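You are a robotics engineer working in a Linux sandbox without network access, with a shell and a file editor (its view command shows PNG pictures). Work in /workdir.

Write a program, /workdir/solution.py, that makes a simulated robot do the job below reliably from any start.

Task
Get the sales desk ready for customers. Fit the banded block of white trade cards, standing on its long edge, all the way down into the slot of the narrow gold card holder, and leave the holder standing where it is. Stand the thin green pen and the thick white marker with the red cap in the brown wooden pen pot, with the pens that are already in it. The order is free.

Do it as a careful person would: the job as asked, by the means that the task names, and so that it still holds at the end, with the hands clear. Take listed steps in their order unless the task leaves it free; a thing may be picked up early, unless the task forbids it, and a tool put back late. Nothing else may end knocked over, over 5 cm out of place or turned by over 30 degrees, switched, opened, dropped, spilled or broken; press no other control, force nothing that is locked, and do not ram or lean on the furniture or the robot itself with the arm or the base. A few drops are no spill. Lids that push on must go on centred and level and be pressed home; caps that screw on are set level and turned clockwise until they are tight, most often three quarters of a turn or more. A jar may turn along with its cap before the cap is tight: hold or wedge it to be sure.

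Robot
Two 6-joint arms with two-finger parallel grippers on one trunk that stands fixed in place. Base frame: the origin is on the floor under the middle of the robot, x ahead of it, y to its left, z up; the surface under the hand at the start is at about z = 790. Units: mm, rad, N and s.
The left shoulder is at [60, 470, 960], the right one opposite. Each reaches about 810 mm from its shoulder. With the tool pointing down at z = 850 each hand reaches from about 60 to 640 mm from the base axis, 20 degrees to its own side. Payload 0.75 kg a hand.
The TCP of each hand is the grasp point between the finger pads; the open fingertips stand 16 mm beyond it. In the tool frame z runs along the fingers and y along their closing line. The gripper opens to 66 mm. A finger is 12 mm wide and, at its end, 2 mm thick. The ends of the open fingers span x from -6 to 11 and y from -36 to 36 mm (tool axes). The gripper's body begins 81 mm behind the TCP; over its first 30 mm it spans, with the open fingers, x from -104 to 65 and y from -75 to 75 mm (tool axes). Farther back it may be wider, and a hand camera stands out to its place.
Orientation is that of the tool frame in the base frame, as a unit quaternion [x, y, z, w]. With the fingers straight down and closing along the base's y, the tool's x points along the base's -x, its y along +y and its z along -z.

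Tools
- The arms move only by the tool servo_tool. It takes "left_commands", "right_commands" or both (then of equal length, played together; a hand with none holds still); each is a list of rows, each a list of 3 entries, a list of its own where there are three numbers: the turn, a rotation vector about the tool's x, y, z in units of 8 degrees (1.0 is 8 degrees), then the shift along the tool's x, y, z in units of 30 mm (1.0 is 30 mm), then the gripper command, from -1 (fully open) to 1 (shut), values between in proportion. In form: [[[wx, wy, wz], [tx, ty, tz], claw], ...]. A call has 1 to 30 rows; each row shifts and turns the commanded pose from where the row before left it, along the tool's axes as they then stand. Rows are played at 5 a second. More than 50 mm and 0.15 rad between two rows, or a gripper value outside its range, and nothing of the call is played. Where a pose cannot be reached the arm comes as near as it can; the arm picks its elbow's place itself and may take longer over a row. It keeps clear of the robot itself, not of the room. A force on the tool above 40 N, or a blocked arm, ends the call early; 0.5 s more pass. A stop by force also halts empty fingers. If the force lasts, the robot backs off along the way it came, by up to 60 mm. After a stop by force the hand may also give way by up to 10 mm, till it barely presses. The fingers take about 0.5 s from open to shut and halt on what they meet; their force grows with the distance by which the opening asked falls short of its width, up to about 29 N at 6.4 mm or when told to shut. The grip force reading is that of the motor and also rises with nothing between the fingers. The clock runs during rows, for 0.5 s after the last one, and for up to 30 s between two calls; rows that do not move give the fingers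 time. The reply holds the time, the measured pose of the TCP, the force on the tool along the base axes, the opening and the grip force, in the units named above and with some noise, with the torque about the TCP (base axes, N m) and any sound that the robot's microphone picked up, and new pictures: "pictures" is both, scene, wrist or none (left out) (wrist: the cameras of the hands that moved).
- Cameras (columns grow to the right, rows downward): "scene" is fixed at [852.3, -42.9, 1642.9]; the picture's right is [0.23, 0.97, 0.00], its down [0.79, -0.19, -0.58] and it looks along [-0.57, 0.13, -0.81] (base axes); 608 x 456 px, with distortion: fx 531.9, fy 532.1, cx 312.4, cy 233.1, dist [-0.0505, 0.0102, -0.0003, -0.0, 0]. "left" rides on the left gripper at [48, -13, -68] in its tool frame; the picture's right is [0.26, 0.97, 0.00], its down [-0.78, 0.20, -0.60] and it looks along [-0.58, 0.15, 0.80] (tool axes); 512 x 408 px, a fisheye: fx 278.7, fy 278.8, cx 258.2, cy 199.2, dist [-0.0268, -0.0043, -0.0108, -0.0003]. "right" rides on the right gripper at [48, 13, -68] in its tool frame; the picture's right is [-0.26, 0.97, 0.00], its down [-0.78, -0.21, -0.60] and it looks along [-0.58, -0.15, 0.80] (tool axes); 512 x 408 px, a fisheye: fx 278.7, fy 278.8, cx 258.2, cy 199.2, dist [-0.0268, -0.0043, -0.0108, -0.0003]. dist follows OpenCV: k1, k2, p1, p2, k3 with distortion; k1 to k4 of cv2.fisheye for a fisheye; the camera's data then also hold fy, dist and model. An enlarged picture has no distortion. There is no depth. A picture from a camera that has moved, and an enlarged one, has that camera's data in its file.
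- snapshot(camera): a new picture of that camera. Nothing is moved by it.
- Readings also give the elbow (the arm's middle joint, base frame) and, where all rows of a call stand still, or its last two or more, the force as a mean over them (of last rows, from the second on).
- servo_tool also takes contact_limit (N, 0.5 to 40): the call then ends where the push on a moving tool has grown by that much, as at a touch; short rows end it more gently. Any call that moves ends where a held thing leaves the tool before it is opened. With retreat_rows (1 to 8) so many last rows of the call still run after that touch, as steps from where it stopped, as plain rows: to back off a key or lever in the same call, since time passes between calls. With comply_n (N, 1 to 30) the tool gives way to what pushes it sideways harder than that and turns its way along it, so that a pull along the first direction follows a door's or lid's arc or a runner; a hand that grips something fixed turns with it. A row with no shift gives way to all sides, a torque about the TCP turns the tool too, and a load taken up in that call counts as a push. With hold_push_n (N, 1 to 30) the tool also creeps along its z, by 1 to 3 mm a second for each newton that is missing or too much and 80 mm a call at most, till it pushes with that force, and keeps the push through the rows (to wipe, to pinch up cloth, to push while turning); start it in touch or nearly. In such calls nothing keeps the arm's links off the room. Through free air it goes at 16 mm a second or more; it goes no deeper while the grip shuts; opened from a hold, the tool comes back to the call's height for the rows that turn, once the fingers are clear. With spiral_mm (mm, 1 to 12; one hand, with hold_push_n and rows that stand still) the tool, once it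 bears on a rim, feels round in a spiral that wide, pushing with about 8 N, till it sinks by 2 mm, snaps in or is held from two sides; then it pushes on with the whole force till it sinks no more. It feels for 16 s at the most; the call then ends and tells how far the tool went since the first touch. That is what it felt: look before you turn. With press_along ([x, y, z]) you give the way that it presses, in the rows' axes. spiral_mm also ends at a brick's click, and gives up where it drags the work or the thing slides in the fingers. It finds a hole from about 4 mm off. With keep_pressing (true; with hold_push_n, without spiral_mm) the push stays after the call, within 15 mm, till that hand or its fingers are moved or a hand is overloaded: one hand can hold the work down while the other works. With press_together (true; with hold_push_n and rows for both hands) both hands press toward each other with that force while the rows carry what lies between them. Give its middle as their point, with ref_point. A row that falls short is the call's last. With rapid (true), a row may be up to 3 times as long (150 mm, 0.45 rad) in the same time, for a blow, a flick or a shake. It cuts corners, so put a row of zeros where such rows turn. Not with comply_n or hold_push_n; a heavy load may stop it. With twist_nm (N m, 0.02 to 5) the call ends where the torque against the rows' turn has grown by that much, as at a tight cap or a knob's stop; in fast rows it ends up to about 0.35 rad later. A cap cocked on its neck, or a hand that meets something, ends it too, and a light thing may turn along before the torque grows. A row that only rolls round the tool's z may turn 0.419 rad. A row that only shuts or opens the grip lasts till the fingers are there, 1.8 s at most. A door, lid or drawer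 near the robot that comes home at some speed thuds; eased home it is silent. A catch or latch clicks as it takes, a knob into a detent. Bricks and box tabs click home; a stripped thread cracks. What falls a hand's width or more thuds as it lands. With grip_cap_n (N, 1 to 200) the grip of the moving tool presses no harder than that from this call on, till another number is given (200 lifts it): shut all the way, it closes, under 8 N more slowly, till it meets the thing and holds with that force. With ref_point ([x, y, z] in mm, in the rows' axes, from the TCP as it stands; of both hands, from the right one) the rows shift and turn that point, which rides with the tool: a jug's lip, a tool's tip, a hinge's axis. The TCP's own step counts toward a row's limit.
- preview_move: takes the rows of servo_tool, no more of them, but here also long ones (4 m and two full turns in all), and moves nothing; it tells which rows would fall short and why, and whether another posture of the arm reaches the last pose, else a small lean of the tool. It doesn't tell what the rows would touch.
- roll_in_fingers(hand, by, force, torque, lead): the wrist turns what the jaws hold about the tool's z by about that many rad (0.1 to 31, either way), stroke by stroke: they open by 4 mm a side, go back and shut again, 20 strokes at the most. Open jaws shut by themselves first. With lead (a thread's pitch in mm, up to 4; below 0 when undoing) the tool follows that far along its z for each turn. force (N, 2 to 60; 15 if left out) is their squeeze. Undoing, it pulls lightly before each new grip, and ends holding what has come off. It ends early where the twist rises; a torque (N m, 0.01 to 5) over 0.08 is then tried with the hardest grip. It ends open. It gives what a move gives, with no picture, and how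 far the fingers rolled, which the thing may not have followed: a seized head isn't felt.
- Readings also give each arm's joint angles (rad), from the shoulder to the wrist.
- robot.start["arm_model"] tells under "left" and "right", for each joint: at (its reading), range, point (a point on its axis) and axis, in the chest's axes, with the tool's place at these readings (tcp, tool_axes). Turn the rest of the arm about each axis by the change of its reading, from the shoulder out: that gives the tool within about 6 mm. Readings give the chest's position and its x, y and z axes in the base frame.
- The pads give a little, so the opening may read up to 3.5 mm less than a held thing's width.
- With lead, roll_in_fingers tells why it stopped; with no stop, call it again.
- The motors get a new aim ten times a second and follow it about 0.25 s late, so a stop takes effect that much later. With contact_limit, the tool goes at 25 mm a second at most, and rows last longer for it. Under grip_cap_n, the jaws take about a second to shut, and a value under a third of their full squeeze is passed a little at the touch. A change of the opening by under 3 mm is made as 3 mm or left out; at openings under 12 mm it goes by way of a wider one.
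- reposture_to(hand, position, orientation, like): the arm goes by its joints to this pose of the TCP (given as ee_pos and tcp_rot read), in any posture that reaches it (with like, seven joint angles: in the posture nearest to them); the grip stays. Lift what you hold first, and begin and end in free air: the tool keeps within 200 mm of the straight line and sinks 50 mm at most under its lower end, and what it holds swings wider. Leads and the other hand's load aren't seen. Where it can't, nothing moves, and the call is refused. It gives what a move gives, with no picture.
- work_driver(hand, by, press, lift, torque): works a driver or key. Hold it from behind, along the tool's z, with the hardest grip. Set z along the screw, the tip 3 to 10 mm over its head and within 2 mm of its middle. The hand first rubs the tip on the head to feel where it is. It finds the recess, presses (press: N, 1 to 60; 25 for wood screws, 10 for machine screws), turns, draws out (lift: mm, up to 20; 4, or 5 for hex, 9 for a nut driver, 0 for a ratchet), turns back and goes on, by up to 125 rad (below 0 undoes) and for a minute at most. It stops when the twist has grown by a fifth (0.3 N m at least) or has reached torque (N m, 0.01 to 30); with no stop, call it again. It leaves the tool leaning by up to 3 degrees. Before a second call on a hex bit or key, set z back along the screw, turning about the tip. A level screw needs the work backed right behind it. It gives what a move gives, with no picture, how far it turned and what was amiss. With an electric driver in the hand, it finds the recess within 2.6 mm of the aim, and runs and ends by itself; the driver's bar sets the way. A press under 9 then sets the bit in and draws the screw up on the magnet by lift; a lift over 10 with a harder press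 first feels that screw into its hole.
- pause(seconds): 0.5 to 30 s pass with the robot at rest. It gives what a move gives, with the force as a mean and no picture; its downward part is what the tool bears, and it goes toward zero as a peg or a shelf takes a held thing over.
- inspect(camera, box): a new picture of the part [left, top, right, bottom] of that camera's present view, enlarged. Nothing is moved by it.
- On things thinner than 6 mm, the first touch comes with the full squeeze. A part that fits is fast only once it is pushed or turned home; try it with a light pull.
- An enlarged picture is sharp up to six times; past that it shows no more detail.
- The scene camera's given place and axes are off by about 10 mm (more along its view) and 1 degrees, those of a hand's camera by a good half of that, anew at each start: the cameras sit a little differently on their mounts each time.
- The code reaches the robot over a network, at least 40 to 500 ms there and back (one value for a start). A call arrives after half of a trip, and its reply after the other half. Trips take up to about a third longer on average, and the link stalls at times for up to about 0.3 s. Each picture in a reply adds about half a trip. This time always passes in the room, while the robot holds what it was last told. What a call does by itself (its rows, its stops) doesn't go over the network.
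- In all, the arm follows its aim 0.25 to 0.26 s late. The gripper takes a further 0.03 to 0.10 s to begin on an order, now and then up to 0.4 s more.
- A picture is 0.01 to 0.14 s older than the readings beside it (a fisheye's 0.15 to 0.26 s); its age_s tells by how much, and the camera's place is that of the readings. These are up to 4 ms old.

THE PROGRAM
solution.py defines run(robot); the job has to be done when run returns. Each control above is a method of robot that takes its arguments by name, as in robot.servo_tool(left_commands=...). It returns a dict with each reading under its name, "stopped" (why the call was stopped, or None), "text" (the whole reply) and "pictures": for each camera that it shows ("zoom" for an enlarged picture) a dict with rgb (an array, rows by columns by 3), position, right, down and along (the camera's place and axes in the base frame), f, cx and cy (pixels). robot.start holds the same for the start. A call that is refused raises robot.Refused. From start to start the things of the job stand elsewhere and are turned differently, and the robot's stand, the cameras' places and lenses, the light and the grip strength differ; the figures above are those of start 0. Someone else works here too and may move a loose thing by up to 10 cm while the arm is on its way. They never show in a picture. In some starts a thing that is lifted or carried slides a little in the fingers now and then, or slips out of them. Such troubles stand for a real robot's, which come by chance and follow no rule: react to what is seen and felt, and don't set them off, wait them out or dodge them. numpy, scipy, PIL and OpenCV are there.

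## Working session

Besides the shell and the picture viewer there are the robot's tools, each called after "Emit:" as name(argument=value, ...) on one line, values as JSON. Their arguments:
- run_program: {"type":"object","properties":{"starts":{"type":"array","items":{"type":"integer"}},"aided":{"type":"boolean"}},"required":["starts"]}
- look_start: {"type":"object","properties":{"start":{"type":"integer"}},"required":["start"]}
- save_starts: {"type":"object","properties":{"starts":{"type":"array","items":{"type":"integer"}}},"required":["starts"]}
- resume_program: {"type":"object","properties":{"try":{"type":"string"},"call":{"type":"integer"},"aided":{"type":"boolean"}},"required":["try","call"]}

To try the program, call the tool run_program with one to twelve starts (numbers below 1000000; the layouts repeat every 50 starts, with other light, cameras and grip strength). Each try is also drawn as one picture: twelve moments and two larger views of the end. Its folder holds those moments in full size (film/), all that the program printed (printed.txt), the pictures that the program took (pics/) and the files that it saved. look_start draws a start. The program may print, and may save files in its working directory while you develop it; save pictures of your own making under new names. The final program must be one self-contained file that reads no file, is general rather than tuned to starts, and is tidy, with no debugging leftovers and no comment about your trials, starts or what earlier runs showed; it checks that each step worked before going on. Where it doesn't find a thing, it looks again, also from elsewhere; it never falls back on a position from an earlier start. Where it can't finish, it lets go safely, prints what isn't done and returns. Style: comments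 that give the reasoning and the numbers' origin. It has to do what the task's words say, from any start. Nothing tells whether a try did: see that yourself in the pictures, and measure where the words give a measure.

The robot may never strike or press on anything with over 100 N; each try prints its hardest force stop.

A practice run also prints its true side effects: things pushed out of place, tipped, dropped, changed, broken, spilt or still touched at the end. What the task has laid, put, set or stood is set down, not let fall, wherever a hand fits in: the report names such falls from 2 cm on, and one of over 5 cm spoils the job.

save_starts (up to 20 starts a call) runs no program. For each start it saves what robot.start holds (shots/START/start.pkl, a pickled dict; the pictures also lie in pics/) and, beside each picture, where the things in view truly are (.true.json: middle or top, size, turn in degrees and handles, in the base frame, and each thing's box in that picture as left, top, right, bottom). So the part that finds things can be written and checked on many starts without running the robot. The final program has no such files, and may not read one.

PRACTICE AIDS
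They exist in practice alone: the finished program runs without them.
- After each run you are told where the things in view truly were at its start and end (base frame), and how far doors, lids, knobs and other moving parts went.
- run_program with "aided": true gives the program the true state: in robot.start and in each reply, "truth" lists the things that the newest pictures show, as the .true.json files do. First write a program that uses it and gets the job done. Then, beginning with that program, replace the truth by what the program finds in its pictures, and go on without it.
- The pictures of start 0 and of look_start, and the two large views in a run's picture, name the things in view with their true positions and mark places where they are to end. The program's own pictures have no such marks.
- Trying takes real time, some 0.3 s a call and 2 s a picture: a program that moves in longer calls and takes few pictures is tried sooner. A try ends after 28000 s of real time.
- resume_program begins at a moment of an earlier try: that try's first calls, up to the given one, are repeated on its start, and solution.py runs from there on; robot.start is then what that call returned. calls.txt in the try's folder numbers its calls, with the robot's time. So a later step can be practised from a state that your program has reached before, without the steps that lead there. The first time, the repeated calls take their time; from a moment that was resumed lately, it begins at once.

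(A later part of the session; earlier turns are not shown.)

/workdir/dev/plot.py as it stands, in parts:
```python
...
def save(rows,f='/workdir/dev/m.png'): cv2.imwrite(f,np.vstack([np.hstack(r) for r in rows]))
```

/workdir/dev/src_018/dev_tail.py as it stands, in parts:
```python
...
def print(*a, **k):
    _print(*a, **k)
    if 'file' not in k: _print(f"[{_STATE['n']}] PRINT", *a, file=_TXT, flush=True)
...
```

View /workdir/runs/018_start37/film.png

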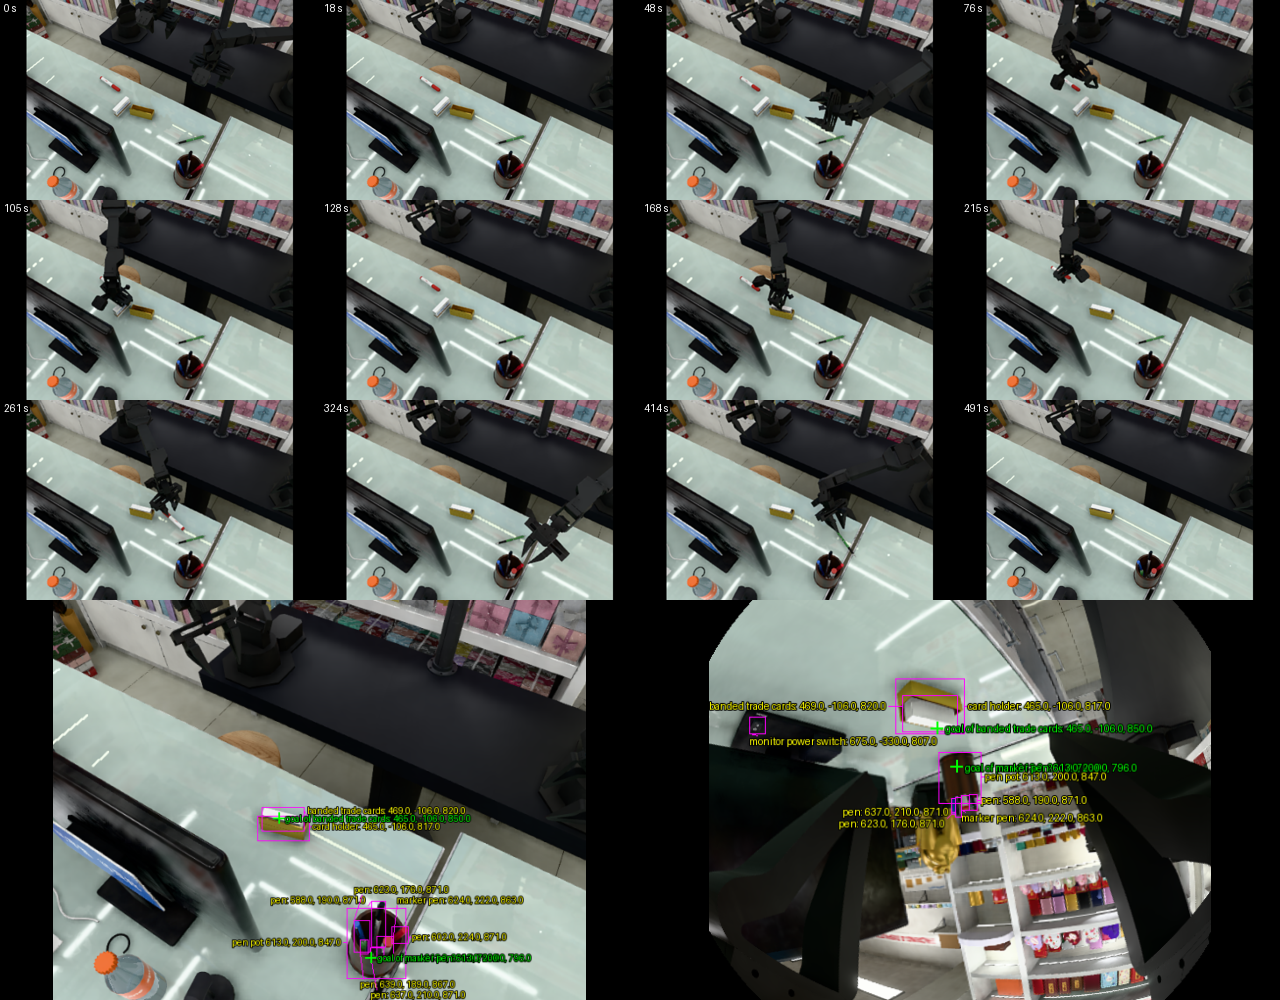

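Emit:
run_program(starts=[48,49,134,182,203,317])

```text
start 48: the program ran to its end; ended at 422 s after 304 calls; force stops 0; side effects: none; picture: runs/020_start48/film.png
truly, at the start (base frame, mm): banded trade cards middle [548.0, -114.0, 817.0], turned -75.0 degrees; card holder middle [419.0, -56.0, 817.0], turned 160.0 degrees; pen middle [367.0, 89.0, 795.0], turned -141.0 degrees; pen pot top [613.0, 200.0, 796.0], turned 90.0 degrees; marker pen middle [531.0, -403.0, 799.0], turned 107.0 degrees; pen middle [588.0, 190.0, 871.0], turned -157.0 degrees; pen middle [623.0, 176.0, 871.0], turned -67.0 degrees; pen middle [602.0, 224.0, 871.0], turned 113.0 degrees; pen pot middle [613.0, 200.0, 847.0], turned 90.0 degrees; pen middle [637.0, 210.0, 871.0], turned 23.0 degrees; desk cash drawer middle [465.0, -72.0, 651.0], slid to 0.0 (shut 0.0, open 304.0); monitor middle [730.0, -250.0, 995.0], turned -90.0 degrees
truly, at the end (base frame, mm): banded trade cards middle [419.0, -59.0, 820.0], turned 160.0 degrees; card holder middle [419.0, -56.0, 817.0], turned 160.0 degrees; pen middle [586.0, 212.0, 867.0], turned -23.0 degrees; pen pot top [613.0, 200.0, 796.0], turned 90.0 degrees; marker pen middle [628.0, 211.0, 863.0], turned -37.0 degrees; pen middle [603.0, 224.0, 871.0], turned 113.0 degrees; pen middle [589.0, 190.0, 871.0], turned -158.0 degrees; pen pot middle [613.0, 200.0, 847.0], turned 90.0 degrees; pen middle [622.0, 176.0, 871.0], turned -67.0 degrees; pen middle [642.0, 197.0, 871.0], turned 49.0 degrees; monitor power switch middle [675.0, -330.0, 807.0], turned to -7.0 degrees (shut -7.0, open 7.0)
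truly, parts that move: desk cash drawer slides from 0 (shut) to 304 (open) mm: 0 at the start, 0 to 0 on the way, 0 at the end; monitor power switch turns from -7 (shut) to 7 (open) degrees: -7 at the start, -7 to -7 on the way, -7 at the end; desk keyboard tray slides from 0 (shut) to 240 (open) mm: 0 at the start, 0 to 0 on the way, 0 at the end; printer scanner lid turns from 0 (shut) to 70 (open) degrees: -0 at the start, -0 to -0 on the way, -0 at the end
Setback: the left arm was stopped: stopped in row 8 (left hand): the held thing left the tool; the commanded pose is now the measured one.
Done and seen: cards in the holder.
Done and seen: marker in the pot.
Done and seen: pen in the pot.

start 49: the program ran to its end; ended at 402 s after 271 calls; force stops 0; side effects: none; picture: runs/020_start49/film.png
truly, at the start (base frame, mm): banded trade cards middle [498.0, -131.0, 817.0], turned 42.0 degrees; card holder middle [532.0, -16.0, 817.0], turned 84.0 degrees; pen middle [570.0, 119.0, 795.0], turned -37.0 degrees; marker pen middle [449.0, -252.0, 799.0], turned 80.0 degrees; pen middle [638.0, 240.0, 871.0], turned -157.0 degrees; pen middle [673.0, 226.0, 871.0], turned -67.0 degrees; pen middle [652.0, 274.0, 871.0], turned 113.0 degrees; pen pot middle [663.0, 250.0, 847.0], turned 90.0 degrees; pen middle [687.0, 260.0, 871.0], turned 23.0 degrees; desk cash drawer middle [515.0, -22.0, 651.0], slid to 0.0 (shut 0.0, open 304.0)
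truly, at the end (base frame, mm): banded trade cards middle [529.0, -18.0, 820.0], turned 77.0 degrees; card holder middle [524.0, -17.0, 817.0], turned 78.0 degrees; pen middle [679.0, 276.0, 867.0], turned -112.0 degrees; pen pot top [662.0, 250.0, 796.0], turned 90.0 degrees; marker pen middle [659.0, 229.0, 863.0], turned -16.0 degrees; pen middle [638.0, 240.0, 871.0], turned -157.0 degrees; pen middle [653.0, 274.0, 871.0], turned 111.0 degrees; pen pot middle [662.0, 250.0, 847.0], turned 90.0 degrees; pen middle [687.0, 260.0, 871.0], turned 23.0 degrees; pen middle [681.0, 230.0, 870.0], turned -71.0 degrees
truly, parts that move: desk cash drawer slides from 0 (shut) to 304 (open) mm: 0 at the start, 0 to 0 on the way, 0 at the end; monitor power switch turns from -7 (shut) to 7 (open) degrees: -7 at the start, -7 to -7 on the way, -7 at the end; desk keyboard tray slides from 0 (shut) to 240 (open) mm: 0 at the start, 0 to 0 on the way, 0 at the end
Done and seen: cards in the holder.
Done and seen: marker in the pot.
Done and seen: pen in the pot.

start 134: the program ran to its end; ended at 448 s after 285 calls; force stops 0; side effects: none; picture: runs/020_start134/film.png
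truly, at the start (base frame, mm): banded trade cards middle [433.0, -182.0, 817.0], turned -79.0 degrees; card holder middle [457.0, 14.0, 817.0], turned -97.0 degrees; pen middle [622.0, 97.0, 795.0], turned 23.0 degrees; pen pot top [663.0, 200.0, 796.0], turned 90.0 degrees; marker pen middle [548.0, -432.0, 799.0], turned 52.0 degrees; pen middle [638.0, 190.0, 871.0], turned -157.0 degrees; desk cash drawer middle [515.0, -72.0, 651.0], slid to 0.0 (shut 0.0, open 304.0); pen middle [652.0, 224.0, 871.0], turned 113.0 degrees
truly, at the end (base frame, mm): banded trade cards middle [462.0, 15.0, 820.0], turned 83.0 degrees; card holder middle [457.0, 14.0, 817.0], turned -97.0 degrees; pen middle [638.0, 211.0, 866.0], turned -36.0 degrees; pen pot top [663.0, 200.0, 796.0], turned 90.0 degrees; marker pen middle [674.0, 217.0, 863.0], turned -31.0 degrees; pen middle [652.0, 224.0, 871.0], turned 113.0 degrees; pen middle [638.0, 190.0, 871.0], turned -157.0 degrees
truly, parts that move: desk cash drawer slides from 0 (shut) to 304 (open) mm: 0 at the start, 0 to 0 on the way, 0 at the end; monitor power switch turns from -7 (shut) to 7 (open) degrees: -7 at the start, -7 to -7 on the way, -7 at the end; desk keyboard tray slides from 0 (shut) to 240 (open) mm: 0 at the start, 0 to 0 on the way, 0 at the end; side cabinet top drawer slides from 0 (shut) to 360 (open) mm: 0 at the start, 0 to 0 on the way, 0 at the end
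Done and seen: cards in the holder.
Done and seen: marker in the pot.
Done and seen: pen in the pot.

start 182: the program ran to its end; ended at 344 s after 236 calls; force stops 0; side effects: none; picture: runs/020_start182/film.png
truly, at the start (base frame, mm): banded trade cards middle [503.0, -57.0, 817.0], turned 113.0 degrees; card holder middle [468.0, 78.0, 817.0], turned 9.0 degrees; pen middle [375.0, 147.0, 795.0], turned 101.0 degrees; pen pot top [563.0, 250.0, 796.0], turned 90.0 degrees; marker pen middle [478.0, -190.0, 799.0], turned -67.0 degrees; pen middle [538.0, 240.0, 871.0], turned -157.0 degrees; pen middle [573.0, 226.0, 871.0], turned -67.0 degrees; pen middle [552.0, 274.0, 871.0], turned 113.0 degrees; pen pot middle [563.0, 250.0, 847.0], turned 90.0 degrees; pen middle [587.0, 260.0, 871.0], turned 23.0 degrees; desk cash drawer middle [415.0, -22.0, 651.0], slid to 0.0 (shut 0.0, open 304.0); monitor middle [680.0, -200.0, 995.0], turned -90.0 degrees
truly, at the end (base frame, mm): banded trade cards middle [467.0, 84.0, 820.0], turned 8.0 degrees; card holder middle [468.0, 78.0, 817.0], turned 9.0 degrees; pen middle [556.0, 221.0, 867.0], turned -96.0 degrees; pen pot top [563.0, 250.0, 796.0], turned 90.0 degrees; marker pen middle [569.0, 270.0, 863.0], turned -11.0 degrees; pen middle [544.0, 270.0, 870.0], turned 111.0 degrees; pen middle [538.0, 240.0, 871.0], turned -157.0 degrees; pen middle [573.0, 226.0, 871.0], turned -67.0 degrees; pen middle [587.0, 260.0, 871.0], turned 23.0 degrees; pen pot middle [563.0, 250.0, 847.0], turned 90.0 degrees; monitor power switch middle [625.0, -280.0, 807.0], turned to -7.0 degrees (shut -7.0, open 7.0); monitor middle [680.0, -200.0, 995.0], turned -90.0 degrees
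truly, parts that move: desk cash drawer slides from 0 (shut) to 304 (open) mm: 0 at the start, 0 to 0 on the way, 0 at the end; monitor power switch turns from -7 (shut) to 7 (open) degrees: -7 at the start, -7 to -7 on the way, -7 at the end; desk keyboard tray slides from 0 (shut) to 240 (open) mm: 0 at the start, 0 to 0 on the way, 0 at the end
Done and seen: cards in the holder.
Done and seen: marker in the pot.
Done and seen: pen in the pot.

start 203: the program ran to its end; ended at 379 s after 278 calls; force stops 0; side effects: none; picture: runs/020_start203/film.png
truly, at the start (base frame, mm): banded trade cards middle [397.0, -23.0, 817.0], turned 116.0 degrees; card holder middle [559.0, 80.0, 817.0], turned 46.0 degrees; pen middle [440.0, 158.0, 795.0], turned -1.0 degrees; marker pen middle [513.0, -191.0, 799.0], turned 149.0 degrees; pen middle [588.0, 240.0, 871.0], turned -157.0 degrees; pen middle [602.0, 274.0, 871.0], turned 113.0 degrees; pen middle [623.0, 226.0, 871.0], turned -67.0 degrees; pen middle [636.0, 260.0, 871.0], turned 23.0 degrees; pen pot middle [612.0, 250.0, 847.0], turned 90.0 degrees
truly, at the end (base frame, mm): banded trade cards middle [556.0, 82.0, 820.0], turned 47.0 degrees; card holder middle [559.0, 80.0, 817.0], turned 46.0 degrees; pen middle [587.0, 262.0, 867.0], turned -30.0 degrees; pen pot top [612.0, 250.0, 796.0], turned 90.0 degrees; marker pen middle [620.0, 268.0, 863.0], turned -25.0 degrees; pen middle [588.0, 240.0, 871.0], turned -157.0 degrees; pen middle [602.0, 274.0, 871.0], turned 110.0 degrees; pen pot middle [612.0, 250.0, 847.0], turned 90.0 degrees; pen middle [623.0, 226.0, 871.0], turned -67.0 degrees; pen middle [637.0, 259.0, 871.0], turned 27.0 degrees; desk keyboard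 tray middle [487.0, -481.0, 662.0], slid to 0.0 (shut 0.0, open 240.0)
truly, parts that move: desk cash drawer slides from 0 (shut) to 304 (open) mm: 0 at the start, 0 to 0 on the way, 0 at the end; monitor power switch turns from -7 (shut) to 7 (open) degrees: -7 at the start, -7 to -7 on the way, -7 at the end; desk keyboard tray slides from 0 (shut) to 240 (open) mm: 0 at the start, 0 to 0 on the way, 0 at the end; side cabinet top drawer slides from 0 (shut) to 360 (open) mm: 0 at the start, 0 to 0 on the way, 0 at the end
Setback: the left arm was stopped: stopped in row 12 (left hand): the held thing left the tool; the commanded pose is now the measured one.
Done and seen: cards in the holder.
Done and seen: marker in the pot.
Done and seen: pen in the pot.

start 317: the program ran to its end; ended at 442 s after 297 calls; force stops 1, the hardest at 40 N; side effects: none; picture: runs/020_start317/film.png
truly, at the start (base frame, mm): banded trade cards middle [495.0, -90.0, 817.0], turned 35.0 degrees; card holder middle [536.0, 40.0, 817.0], turned -48.0 degrees; pen middle [392.0, 124.0, 795.0], turned 170.0 degrees; marker pen middle [412.0, -320.0, 799.0], turned -169.0 degrees; pen middle [588.0, 240.0, 871.0], turned -157.0 degrees; monitor middle [730.0, -200.0, 995.0], turned -90.0 degrees; pen middle [623.0, 226.0, 871.0], turned -67.0 degrees; pen middle [602.0, 274.0, 871.0], turned 113.0 degrees
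truly, at the end (base frame, mm): banded trade cards middle [537.0, 43.0, 820.0], turned 133.0 degrees; card holder middle [536.0, 40.0, 817.0], turned -48.0 degrees; pen middle [584.0, 258.0, 867.0], turned 168.0 degrees; pen pot top [613.0, 250.0, 796.0], turned 90.0 degrees; marker pen middle [607.0, 232.0, 863.0], turned -22.0 degrees; pen middle [588.0, 240.0, 871.0], turned -157.0 degrees; pen middle [602.0, 274.0, 871.0], turned 113.0 degrees; pen pot middle [612.0, 250.0, 847.0], turned 90.0 degrees; pen middle [637.0, 260.0, 871.0], turned 23.0 degrees; pen middle [631.0, 229.0, 870.0], turned -70.0 degrees
truly, parts that move: desk keyboard tray slides from 0 (shut) to 240 (open) mm: 0 at the start, 0 to 0 on the way, 0 at the end; desk cash drawer slides from 0 (shut) to 304 (open) mm: 0 at the start, 0 to 0 on the way, 0 at the end; monitor power switch turns from -7 (shut) to 7 (open) degrees: -7 at the start, -7 to -7 on the way, -7 at the end
Setback: the right arm was stopped: stopped in row 4 (right hand): the force on the tool passed its limit at 40 N (the readings are from after the stop); the commanded pose is now the measured one.
Done and seen: cards in the holder.
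Done and seen: marker in the pot.
Done and seen: pen in the pot.
```

```bash
cd /workdir; md5sum solution.py runs/020_start*/solution.py; python3 dev/lint.py | tail -5; ls runs/020_start317/pics | wc -l; ls runs/020_start317/pics | head -8; sed -n 1,400p runs/020_start317/calls.txt | awk '{printf "%s:%s:%s ", $1,$2,substr($4,1,5)} END{print ""}' | cut -c1-5200
```

```text
79ee27a804638ad08f26c1f8acea7a19  solution.py
79ee27a804638ad08f26c1f8acea7a19  runs/020_start134/solution.py
79ee27a804638ad08f26c1f8acea7a19  runs/020_start182/solution.py
79ee27a804638ad08f26c1f8acea7a19  runs/020_start203/solution.py
79ee27a804638ad08f26c1f8acea7a19  runs/020_start317/solution.py
79ee27a804638ad08f26c1f8acea7a19  runs/020_start48/solution.py
79ee27a804638ad08f26c1f8acea7a19  runs/020_start49/solution.py
free study_pot {'stances', 'side', 'gain'}
free attempt {'arguments', 'setback'}
free paint_at {'offsets', 'scan', 'normal', 'paints', 'self'}
free doubt {'self', 'holder'}
free gain {'self'}
234
000_left.json
000_left.png
000_right.json
000_right.png
000_scene.json
000_scene.png
001_zoom.json
001_zoom.png
1:2.0:inspe 2:2.5:inspe 3:7.0:inspe 4:7.9:inspe 5:8.7:inspe 6:13.2:servo 7:17.5:servo 8:18.4:servo 9:19.3:servo 10:19.4:snaps 11:19.7:snaps 12:25.2:servo 13:26.0:servo 14:26.2:snaps 15:26.9:inspe 16:32.6:servo 17:33.5:servo 18:33.7:inspe 19:34.1:inspe 20:41.5:servo 21:46.0:servo 22:46.9:servo 23:47.0:inspe 24:47.5:inspe 25:53.5:servo 26:54.4:servo 27:54.6:inspe 28:55.0:inspe 29:59.7:servo 30:64.0:servo 31:65.0:servo 32:65.9:servo 33:66.1:inspe 34:66.7:inspe 35:70.7:servo 36:71.5:servo 37:71.7:inspe 38:72.2:inspe 39:79.5:servo 40:83.4:servo 41:84.3:servo 42:84.5:inspe 43:84.9:inspe 44:89.6:servo 45:90.7:servo 46:90.9:inspe 47:91.4:inspe 48:92.1:inspe 49:92.6:inspe 50:93.0:inspe 51:93.4:inspe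 52:93.8:inspe 53:99.6:servo 54:101.1:servo 55:102.7:pause 56:103.6:servo 57:103.8:inspe 58:104.2:inspe 59:104.6:inspe 60:105.0:inspe 61:105.5:inspe 62:113.2:servo 63:114.0:servo 64:114.2:inspe 65:115.7:servo 66:117.2:servo 67:118.7:servo 68:119.6:servo 69:120.8:servo 70:123.2:servo 71:126.9:servo 72:127.8:servo 73:127.9:snaps 74:128.4:inspe 75:128.8:inspe 76:130.6:servo 77:132.1:servo 78:133.6:servo 79:134.5:servo 80:135.8:servo 81:138.1:servo 82:139.6:servo 83:140.5:servo 84:140.6:inspe 85:141.1:inspe 86:141.6:inspe 87:142.1:inspe 88:149.4:servo 89:150.7:servo 90:155.4:servo 91:156.3:servo 92:157.2:servo 93:157.3:inspe 94:158.9:servo 95:160.2:servo 96:161.7:servo 97:163.2:servo 98:164.0:servo 99:165.3:servo 100:167.6:servo 101:170.1:servo 102:170.9:servo 103:171.1:inspe 104:171.6:inspe 105:172.1:snaps 106:172.5:inspe 107:173.0:inspe 108:174.5:servo 109:175.4:servo 110:175.6:snaps 111:176.0:inspe 112:176.4:inspe 113:178.3:servo 114:179.8:servo 115:181.3:servo 116:182.3:servo 117:183.6:servo 118:185.8:servo 119:187.5:servo 120:192.0:servo 121:193.3:servo 122:194.2:servo 123:194.3:inspe 124:194.8:inspe 125:195.3:inspe 126:195.8:inspe 127:196.6:inspe 128:197.2:inspe 129:198.1:inspe 130:198.6:inspe 131:199.0:inspe 132:199.4:inspe 133:202.3:servo 134:206.2:servo 135:207.1:servo 136:208.0:servo 137:208.2:inspe 138:211.1:servo 139:211.9:servo 140:212.1:inspe 141:220.8:servo 142:224.9:servo 143:225.8:servo 144:226.7:servo 145:226.8:snaps 146:228.4:servo 147:229.7:servo 148:231.1:servo 149:232.6:servo 150:234.1:servo 151:235.0:servo 152:236.2:servo 153:238.5:servo 154:243.0:servo 155:244.0:servo 156:244.2:snaps 157:244.7:inspe 158:245.1:inspe 159:246.5:servo 160:247.9:servo 161:249.4:servo 162:250.9:servo 163:251.8:servo 164:253.0:servo 165:255.3:servo 166:256.8:servo 167:257.6:servo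 168:257.8:inspe 169:258.3:inspe 170:258.8:inspe 171:259.3:inspe 172:266.5:servo 173:267.7:servo 174:274.4:servo 175:275.7:servo 176:276.6:servo 177:277.5:servo 178:277.7:inspe 179:278.0:snaps 180:278.6:inspe 181:282.3:servo 182:283.1:servo 183:283.3:inspe 184:284.8:servo 185:286.3:servo 186:287.8:servo 187:289.3:servo 188:290.2:servo 189:291.6:servo 190:293.9:servo 191:300.0:servo 192:300.9:servo 193:301.1:inspe 194:301.5:inspe 195:302.0:snaps 196:302.4:inspe 197:302.9:inspe 198:304.2:servo 199:305.7:servo 200:307.1:servo 201:308.4:servo 202:309.3:servo 203:309.5:snaps 204:310.0:inspe 205:310.4:inspe 206:311.8:servo 207:313.3:servo 208:314.7:servo 209:316.2:servo 210:317.7:servo 211:319.2:servo 212:320.9:servo 213:321.8:servo 214:323.1:servo 215:325.3:servo 216:326.8:servo 217:330.5:servo 218:331.8:servo 219:332.8:servo 220:332.9:inspe 221:333.4:inspe 222:334.0:inspe 223:334.5:inspe 224:334.8:inspe 225:335.3:inspe 226:335.8:inspe 227:338.7:servo 228:342.2:servo 229:343.1:servo 230:343.9:servo 231:344.1:snaps 232:346.5:servo 233:347.4:servo 234:347.6:snaps 235:352.9:servo 236:357.1:servo 237:357.9:servo 238:358.8:servo 239:359.0:inspe 240:365.3:servo 241:369.9:servo 242:370.8:servo 243:371.7:servo 244:371.9:inspe 245:373.4:servo 246:374.9:servo 247:376.6:servo 248:377.4:servo 249:378.7:servo 250:381.0:servo 251:387.7:servo 252:389.8:servo 253:390.7:servo 254:390.9:inspe 255:391.3:inspe 256:391.8:inspe 257:392.2:inspe 258:394.1:servo 259:395.6:servo 260:396.5:servo 261:396.6:snaps 262:397.0:inspe 263:397.5:inspe 264:399.3:servo 265:400.7:servo 266:402.2:servo 267:403.7:servo 268:405.2:servo 269:406.7:servo 270:407.5:servo 271:408.8:servo 272:411.1:servo 273:412.6:servo 274:419.3:servo 275:420.2:servo 276:421.6:servo 277:422.6:servo 278:422.8:inspe 279:423.2:inspe 280:423.7:inspe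 281:424.2:inspe 282:427.0:servo 283:427.9:servo 284:428.1:inspe 285:428.6:inspe 286:429.1:inspe 287:429.7:inspe 288:430.4:inspe 289:431.0:inspe 290:434.2:servo 291:435.1:servo 292:435.3:inspe 293:435.8:inspe 294:436.3:inspe 295:436.8:inspe 296:440.0:servo 297:441.9:servo 
```

View /workdir/runs/020_start317/film.png

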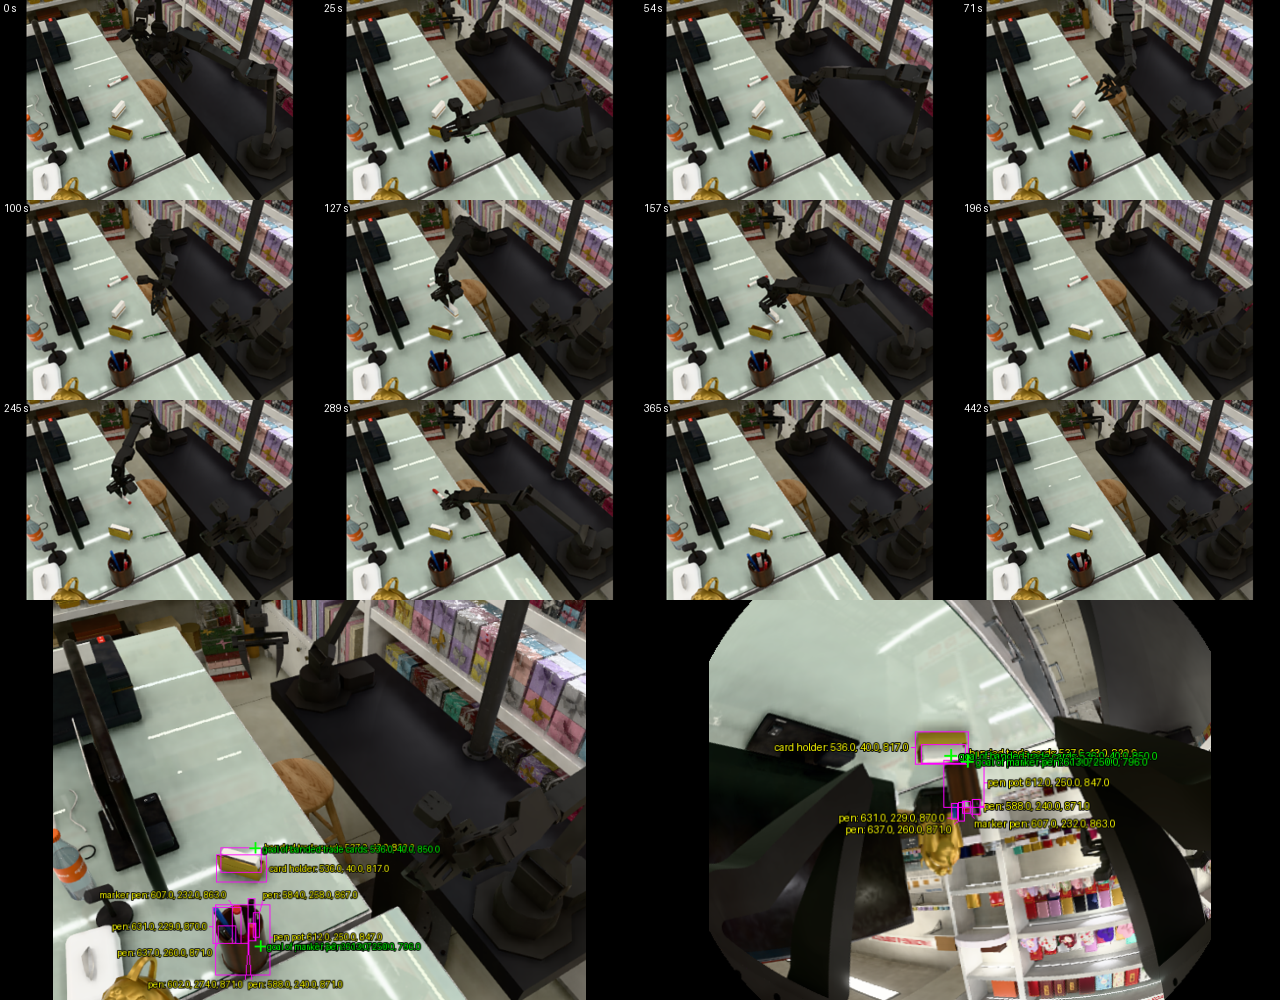

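View /workdir/runs/020_start49/film.png

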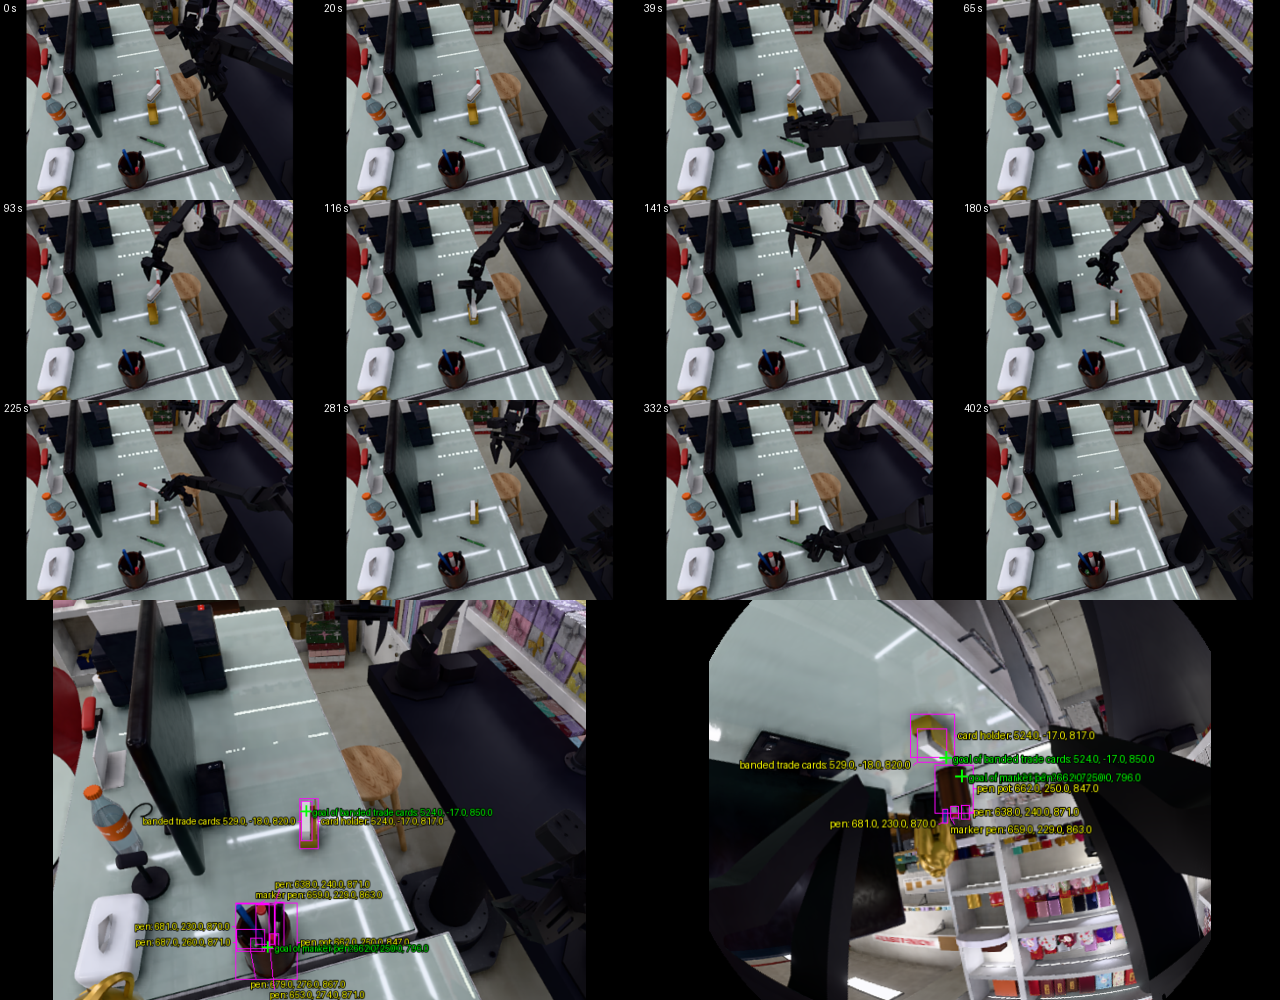

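View /workdir/runs/020_start48/film.png

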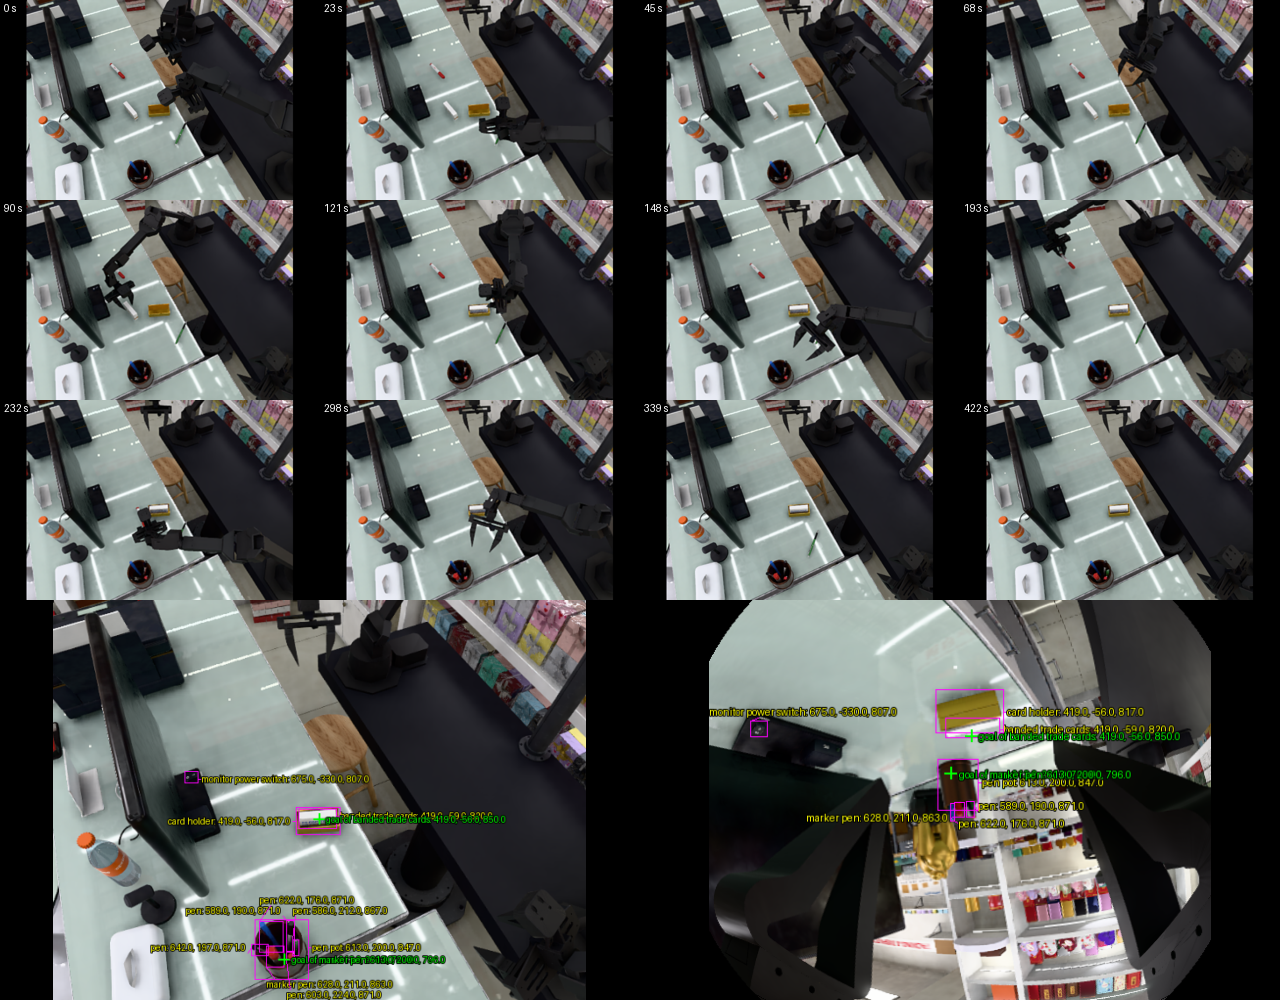

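View /workdir/runs/020_start203/film.png

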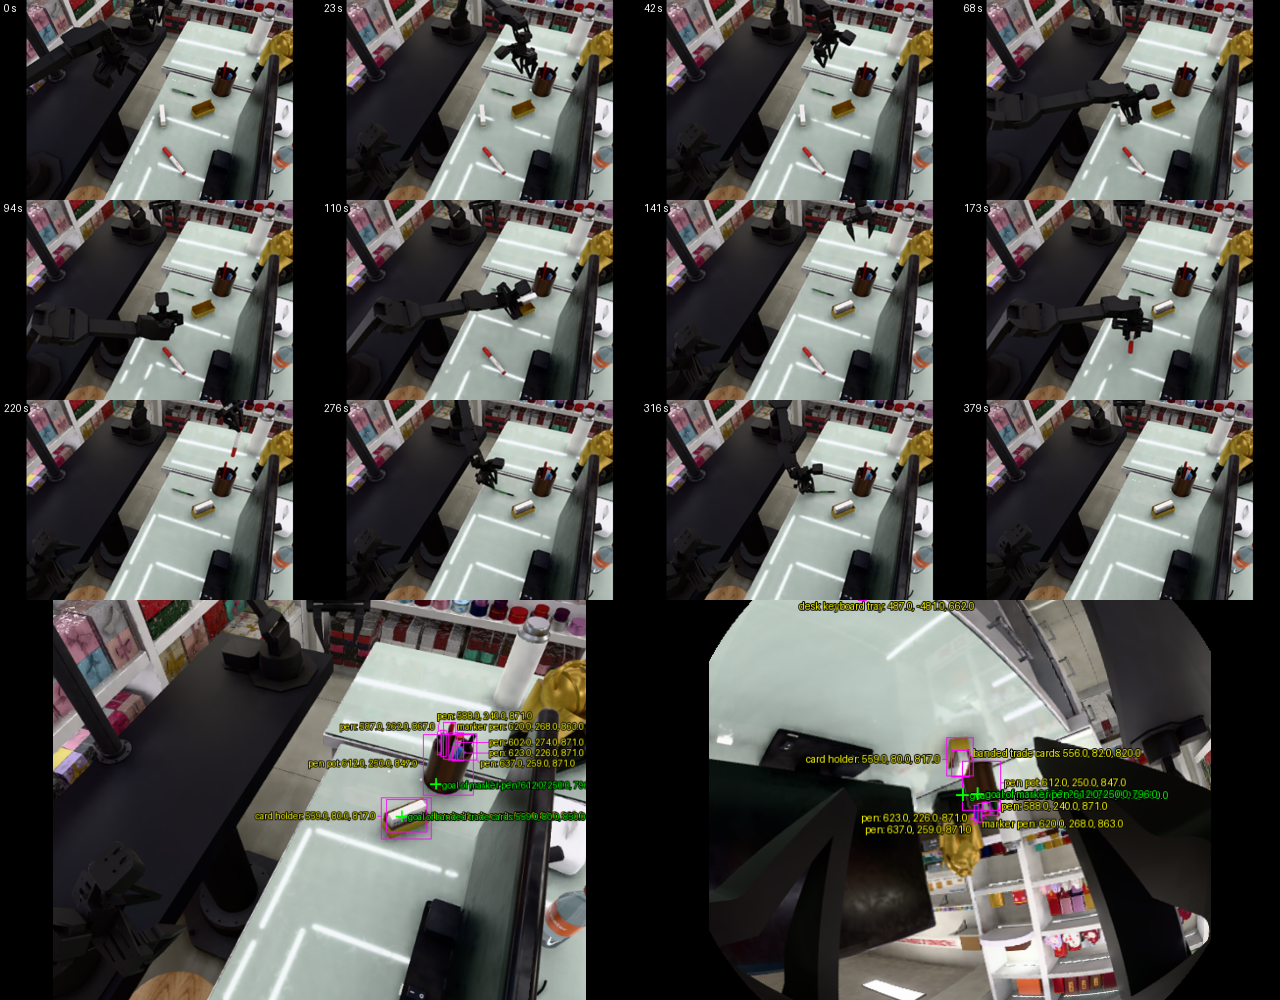

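```bash
cd /workdir; ls runs/020_start317/film; python3 - <<'E'
from PIL import Image
import glob
f=sorted(glob.glob('runs/020_start317/film/04_*'))[0]
im=Image.open(f); print(im.size)
w,h=im.size
im.crop((int(w*.25),0,int(w*.8),int(h*.75))).resize((int(w*.55*2.4),int(h*.75*2.4)),Image.LANCZOS).save('/tmp/s317.png')
E
grep -n -E "pause|Setback|passed its limit|force" solution.py | cut -c1-170 | head -30
```

```text
00_0s.png
01_25s.png
02_54s.png
03_71s.png
04_100s.png
05_127s.png
06_157s.png
07_196s.png
08_245s.png
09_289s.png
10_365s.png
11_442s.png
(640, 400)
30:class Setback(Exception):
796:                raise Setback(f"the {self.side} arm was stopped: {stopped}")
871:                raise Setback(f"the {self.side} hand is held up on its way down")
899:            raise Setback(f"{name} was refused: {refusal}") from refusal
1032:        raise Setback(f"no clear way for the {arm.side} arm")
1332:            raise Setback(f"no hand can bring the {self.kind.name} to the {self.kind.home}")
1761:        raise Setback(f"can't find the {thing.name}")
1806:                raise Setback(f"the search for the {kind.name} has ended in the {kind.home}")
1819:            raise Setback(f"can't catch up with the {kind.name}")
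1847:            raise Setback(f"the fingers have lost the {thing.name}")
1855:            raise Setback(f"can't see the {thing.name} in the fingers")
1868:                    raise Setback(f"there is no place for the {kind.name}")
1875:                raise Setback(f"can't see the {kind.home}")
1883:            raise Setback(f"can't hold the {kind.name} steady")
1893:        except Setback:
1968:        self.rig.call("pause", seconds=1.0)
1987:        except Setback as setback:
1988:            print(f"Setback: {setback}.")
1993:            except Setback as setback:
1994:                print(f"Setback while backing off: {setback}.")
2005:        with suppress(Setback):
2011:        with suppress(Setback):  # if it is held up, it rests on something
```

View /tmp/s317.png

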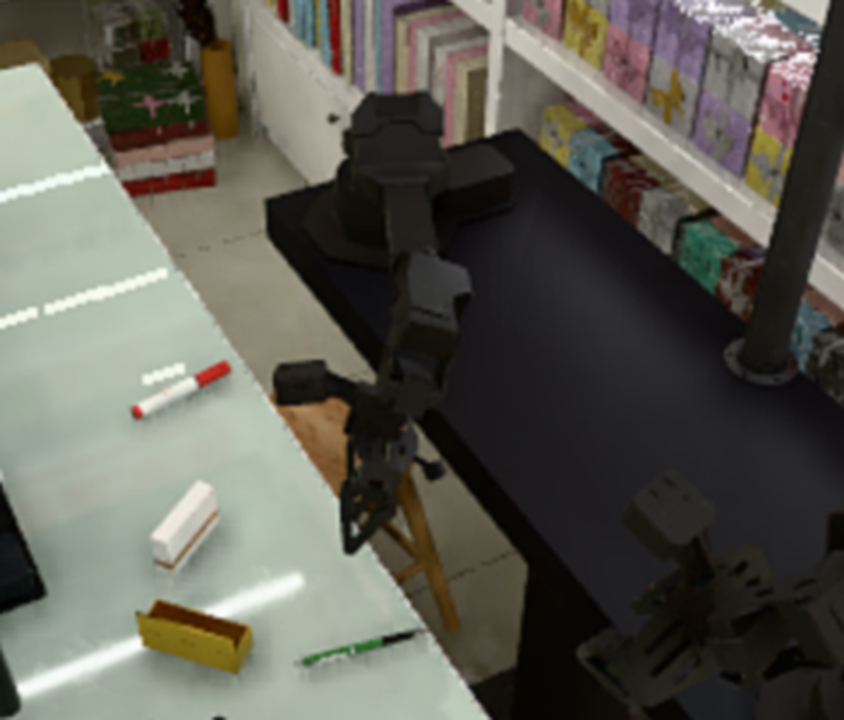

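```bash
cd /workdir; md5sum solution.py; python3 -m py_compile solution.py && echo compiles; grep -n -E "^(import|from) " solution.py; echo "--- file access / aids / trial talk:"; grep -n -i -E "open\(|pickle|np\.load|imread|imwrite|\.save\(|truth|aided|start [0-9]|earlier run|trial|debug|TODO" solution.py | cut -c1-160; echo "--- prints:"; grep -n "print(" solution.py | cut -c1-160; grep -c "Done and seen" runs/01[89]_start*/printed.txt runs/020_start*/printed.txt | awk -F: '{s[$2]++} END{for(k in s) print s[k], "tries with", k, "steps done"}'; grep -H "Setback\|NOT" runs/01[89]_start*/printed.txt runs/020_start*/printed.txt | cut -c1-170
```

```text
79ee27a804638ad08f26c1f8acea7a19  solution.py
compiles
11:import itertools
12:from collections import Counter, namedtuple
13:from contextlib import suppress
14:from functools import cache
16:import cv2
17:import numpy as np
18:from scipy.linalg import block_diag
19:from scipy.ndimage import binary_fill_holes
20:from scipy.spatial import ConvexHull
--- file access / aids / trial talk:
--- prints:
1988:            print(f"Setback: {setback}.")
1994:                print(f"Setback while backing off: {setback}.")
2036:                print(f"NOT done: {kind.name} into the {kind.home}.")
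2038:                print(f"Done and seen: {kind.name} in the {kind.home}.")
2040:                print(f"Let go, but hidden from the cameras: {kind.name} in the {kind.home}.")
18 tries with 3 steps done
runs/018_start37/printed.txt:Setback: the right arm was stopped: stopped in row 1 (right hand): the held thing left the tool; the commanded pose is now the measured one.
runs/018_start37/printed.txt:Setback: the left arm was stopped: stopped in row 3 (left hand): the force on the tool passed its limit at 40 N (the readings are from after 
runs/020_start203/printed.txt:Setback: the left arm was stopped: stopped in row 12 (left hand): the held thing left the tool; the commanded pose is now the measured one.
runs/020_start317/printed.txt:Setback: the right arm was stopped: stopped in row 4 (right hand): the force on the tool passed its limit at 40 N (the readings are from aft
runs/020_start48/printed.txt:Setback: the left arm was stopped: stopped in row 8 (left hand): the held thing left the tool; the commanded pose is now the measured one.
```

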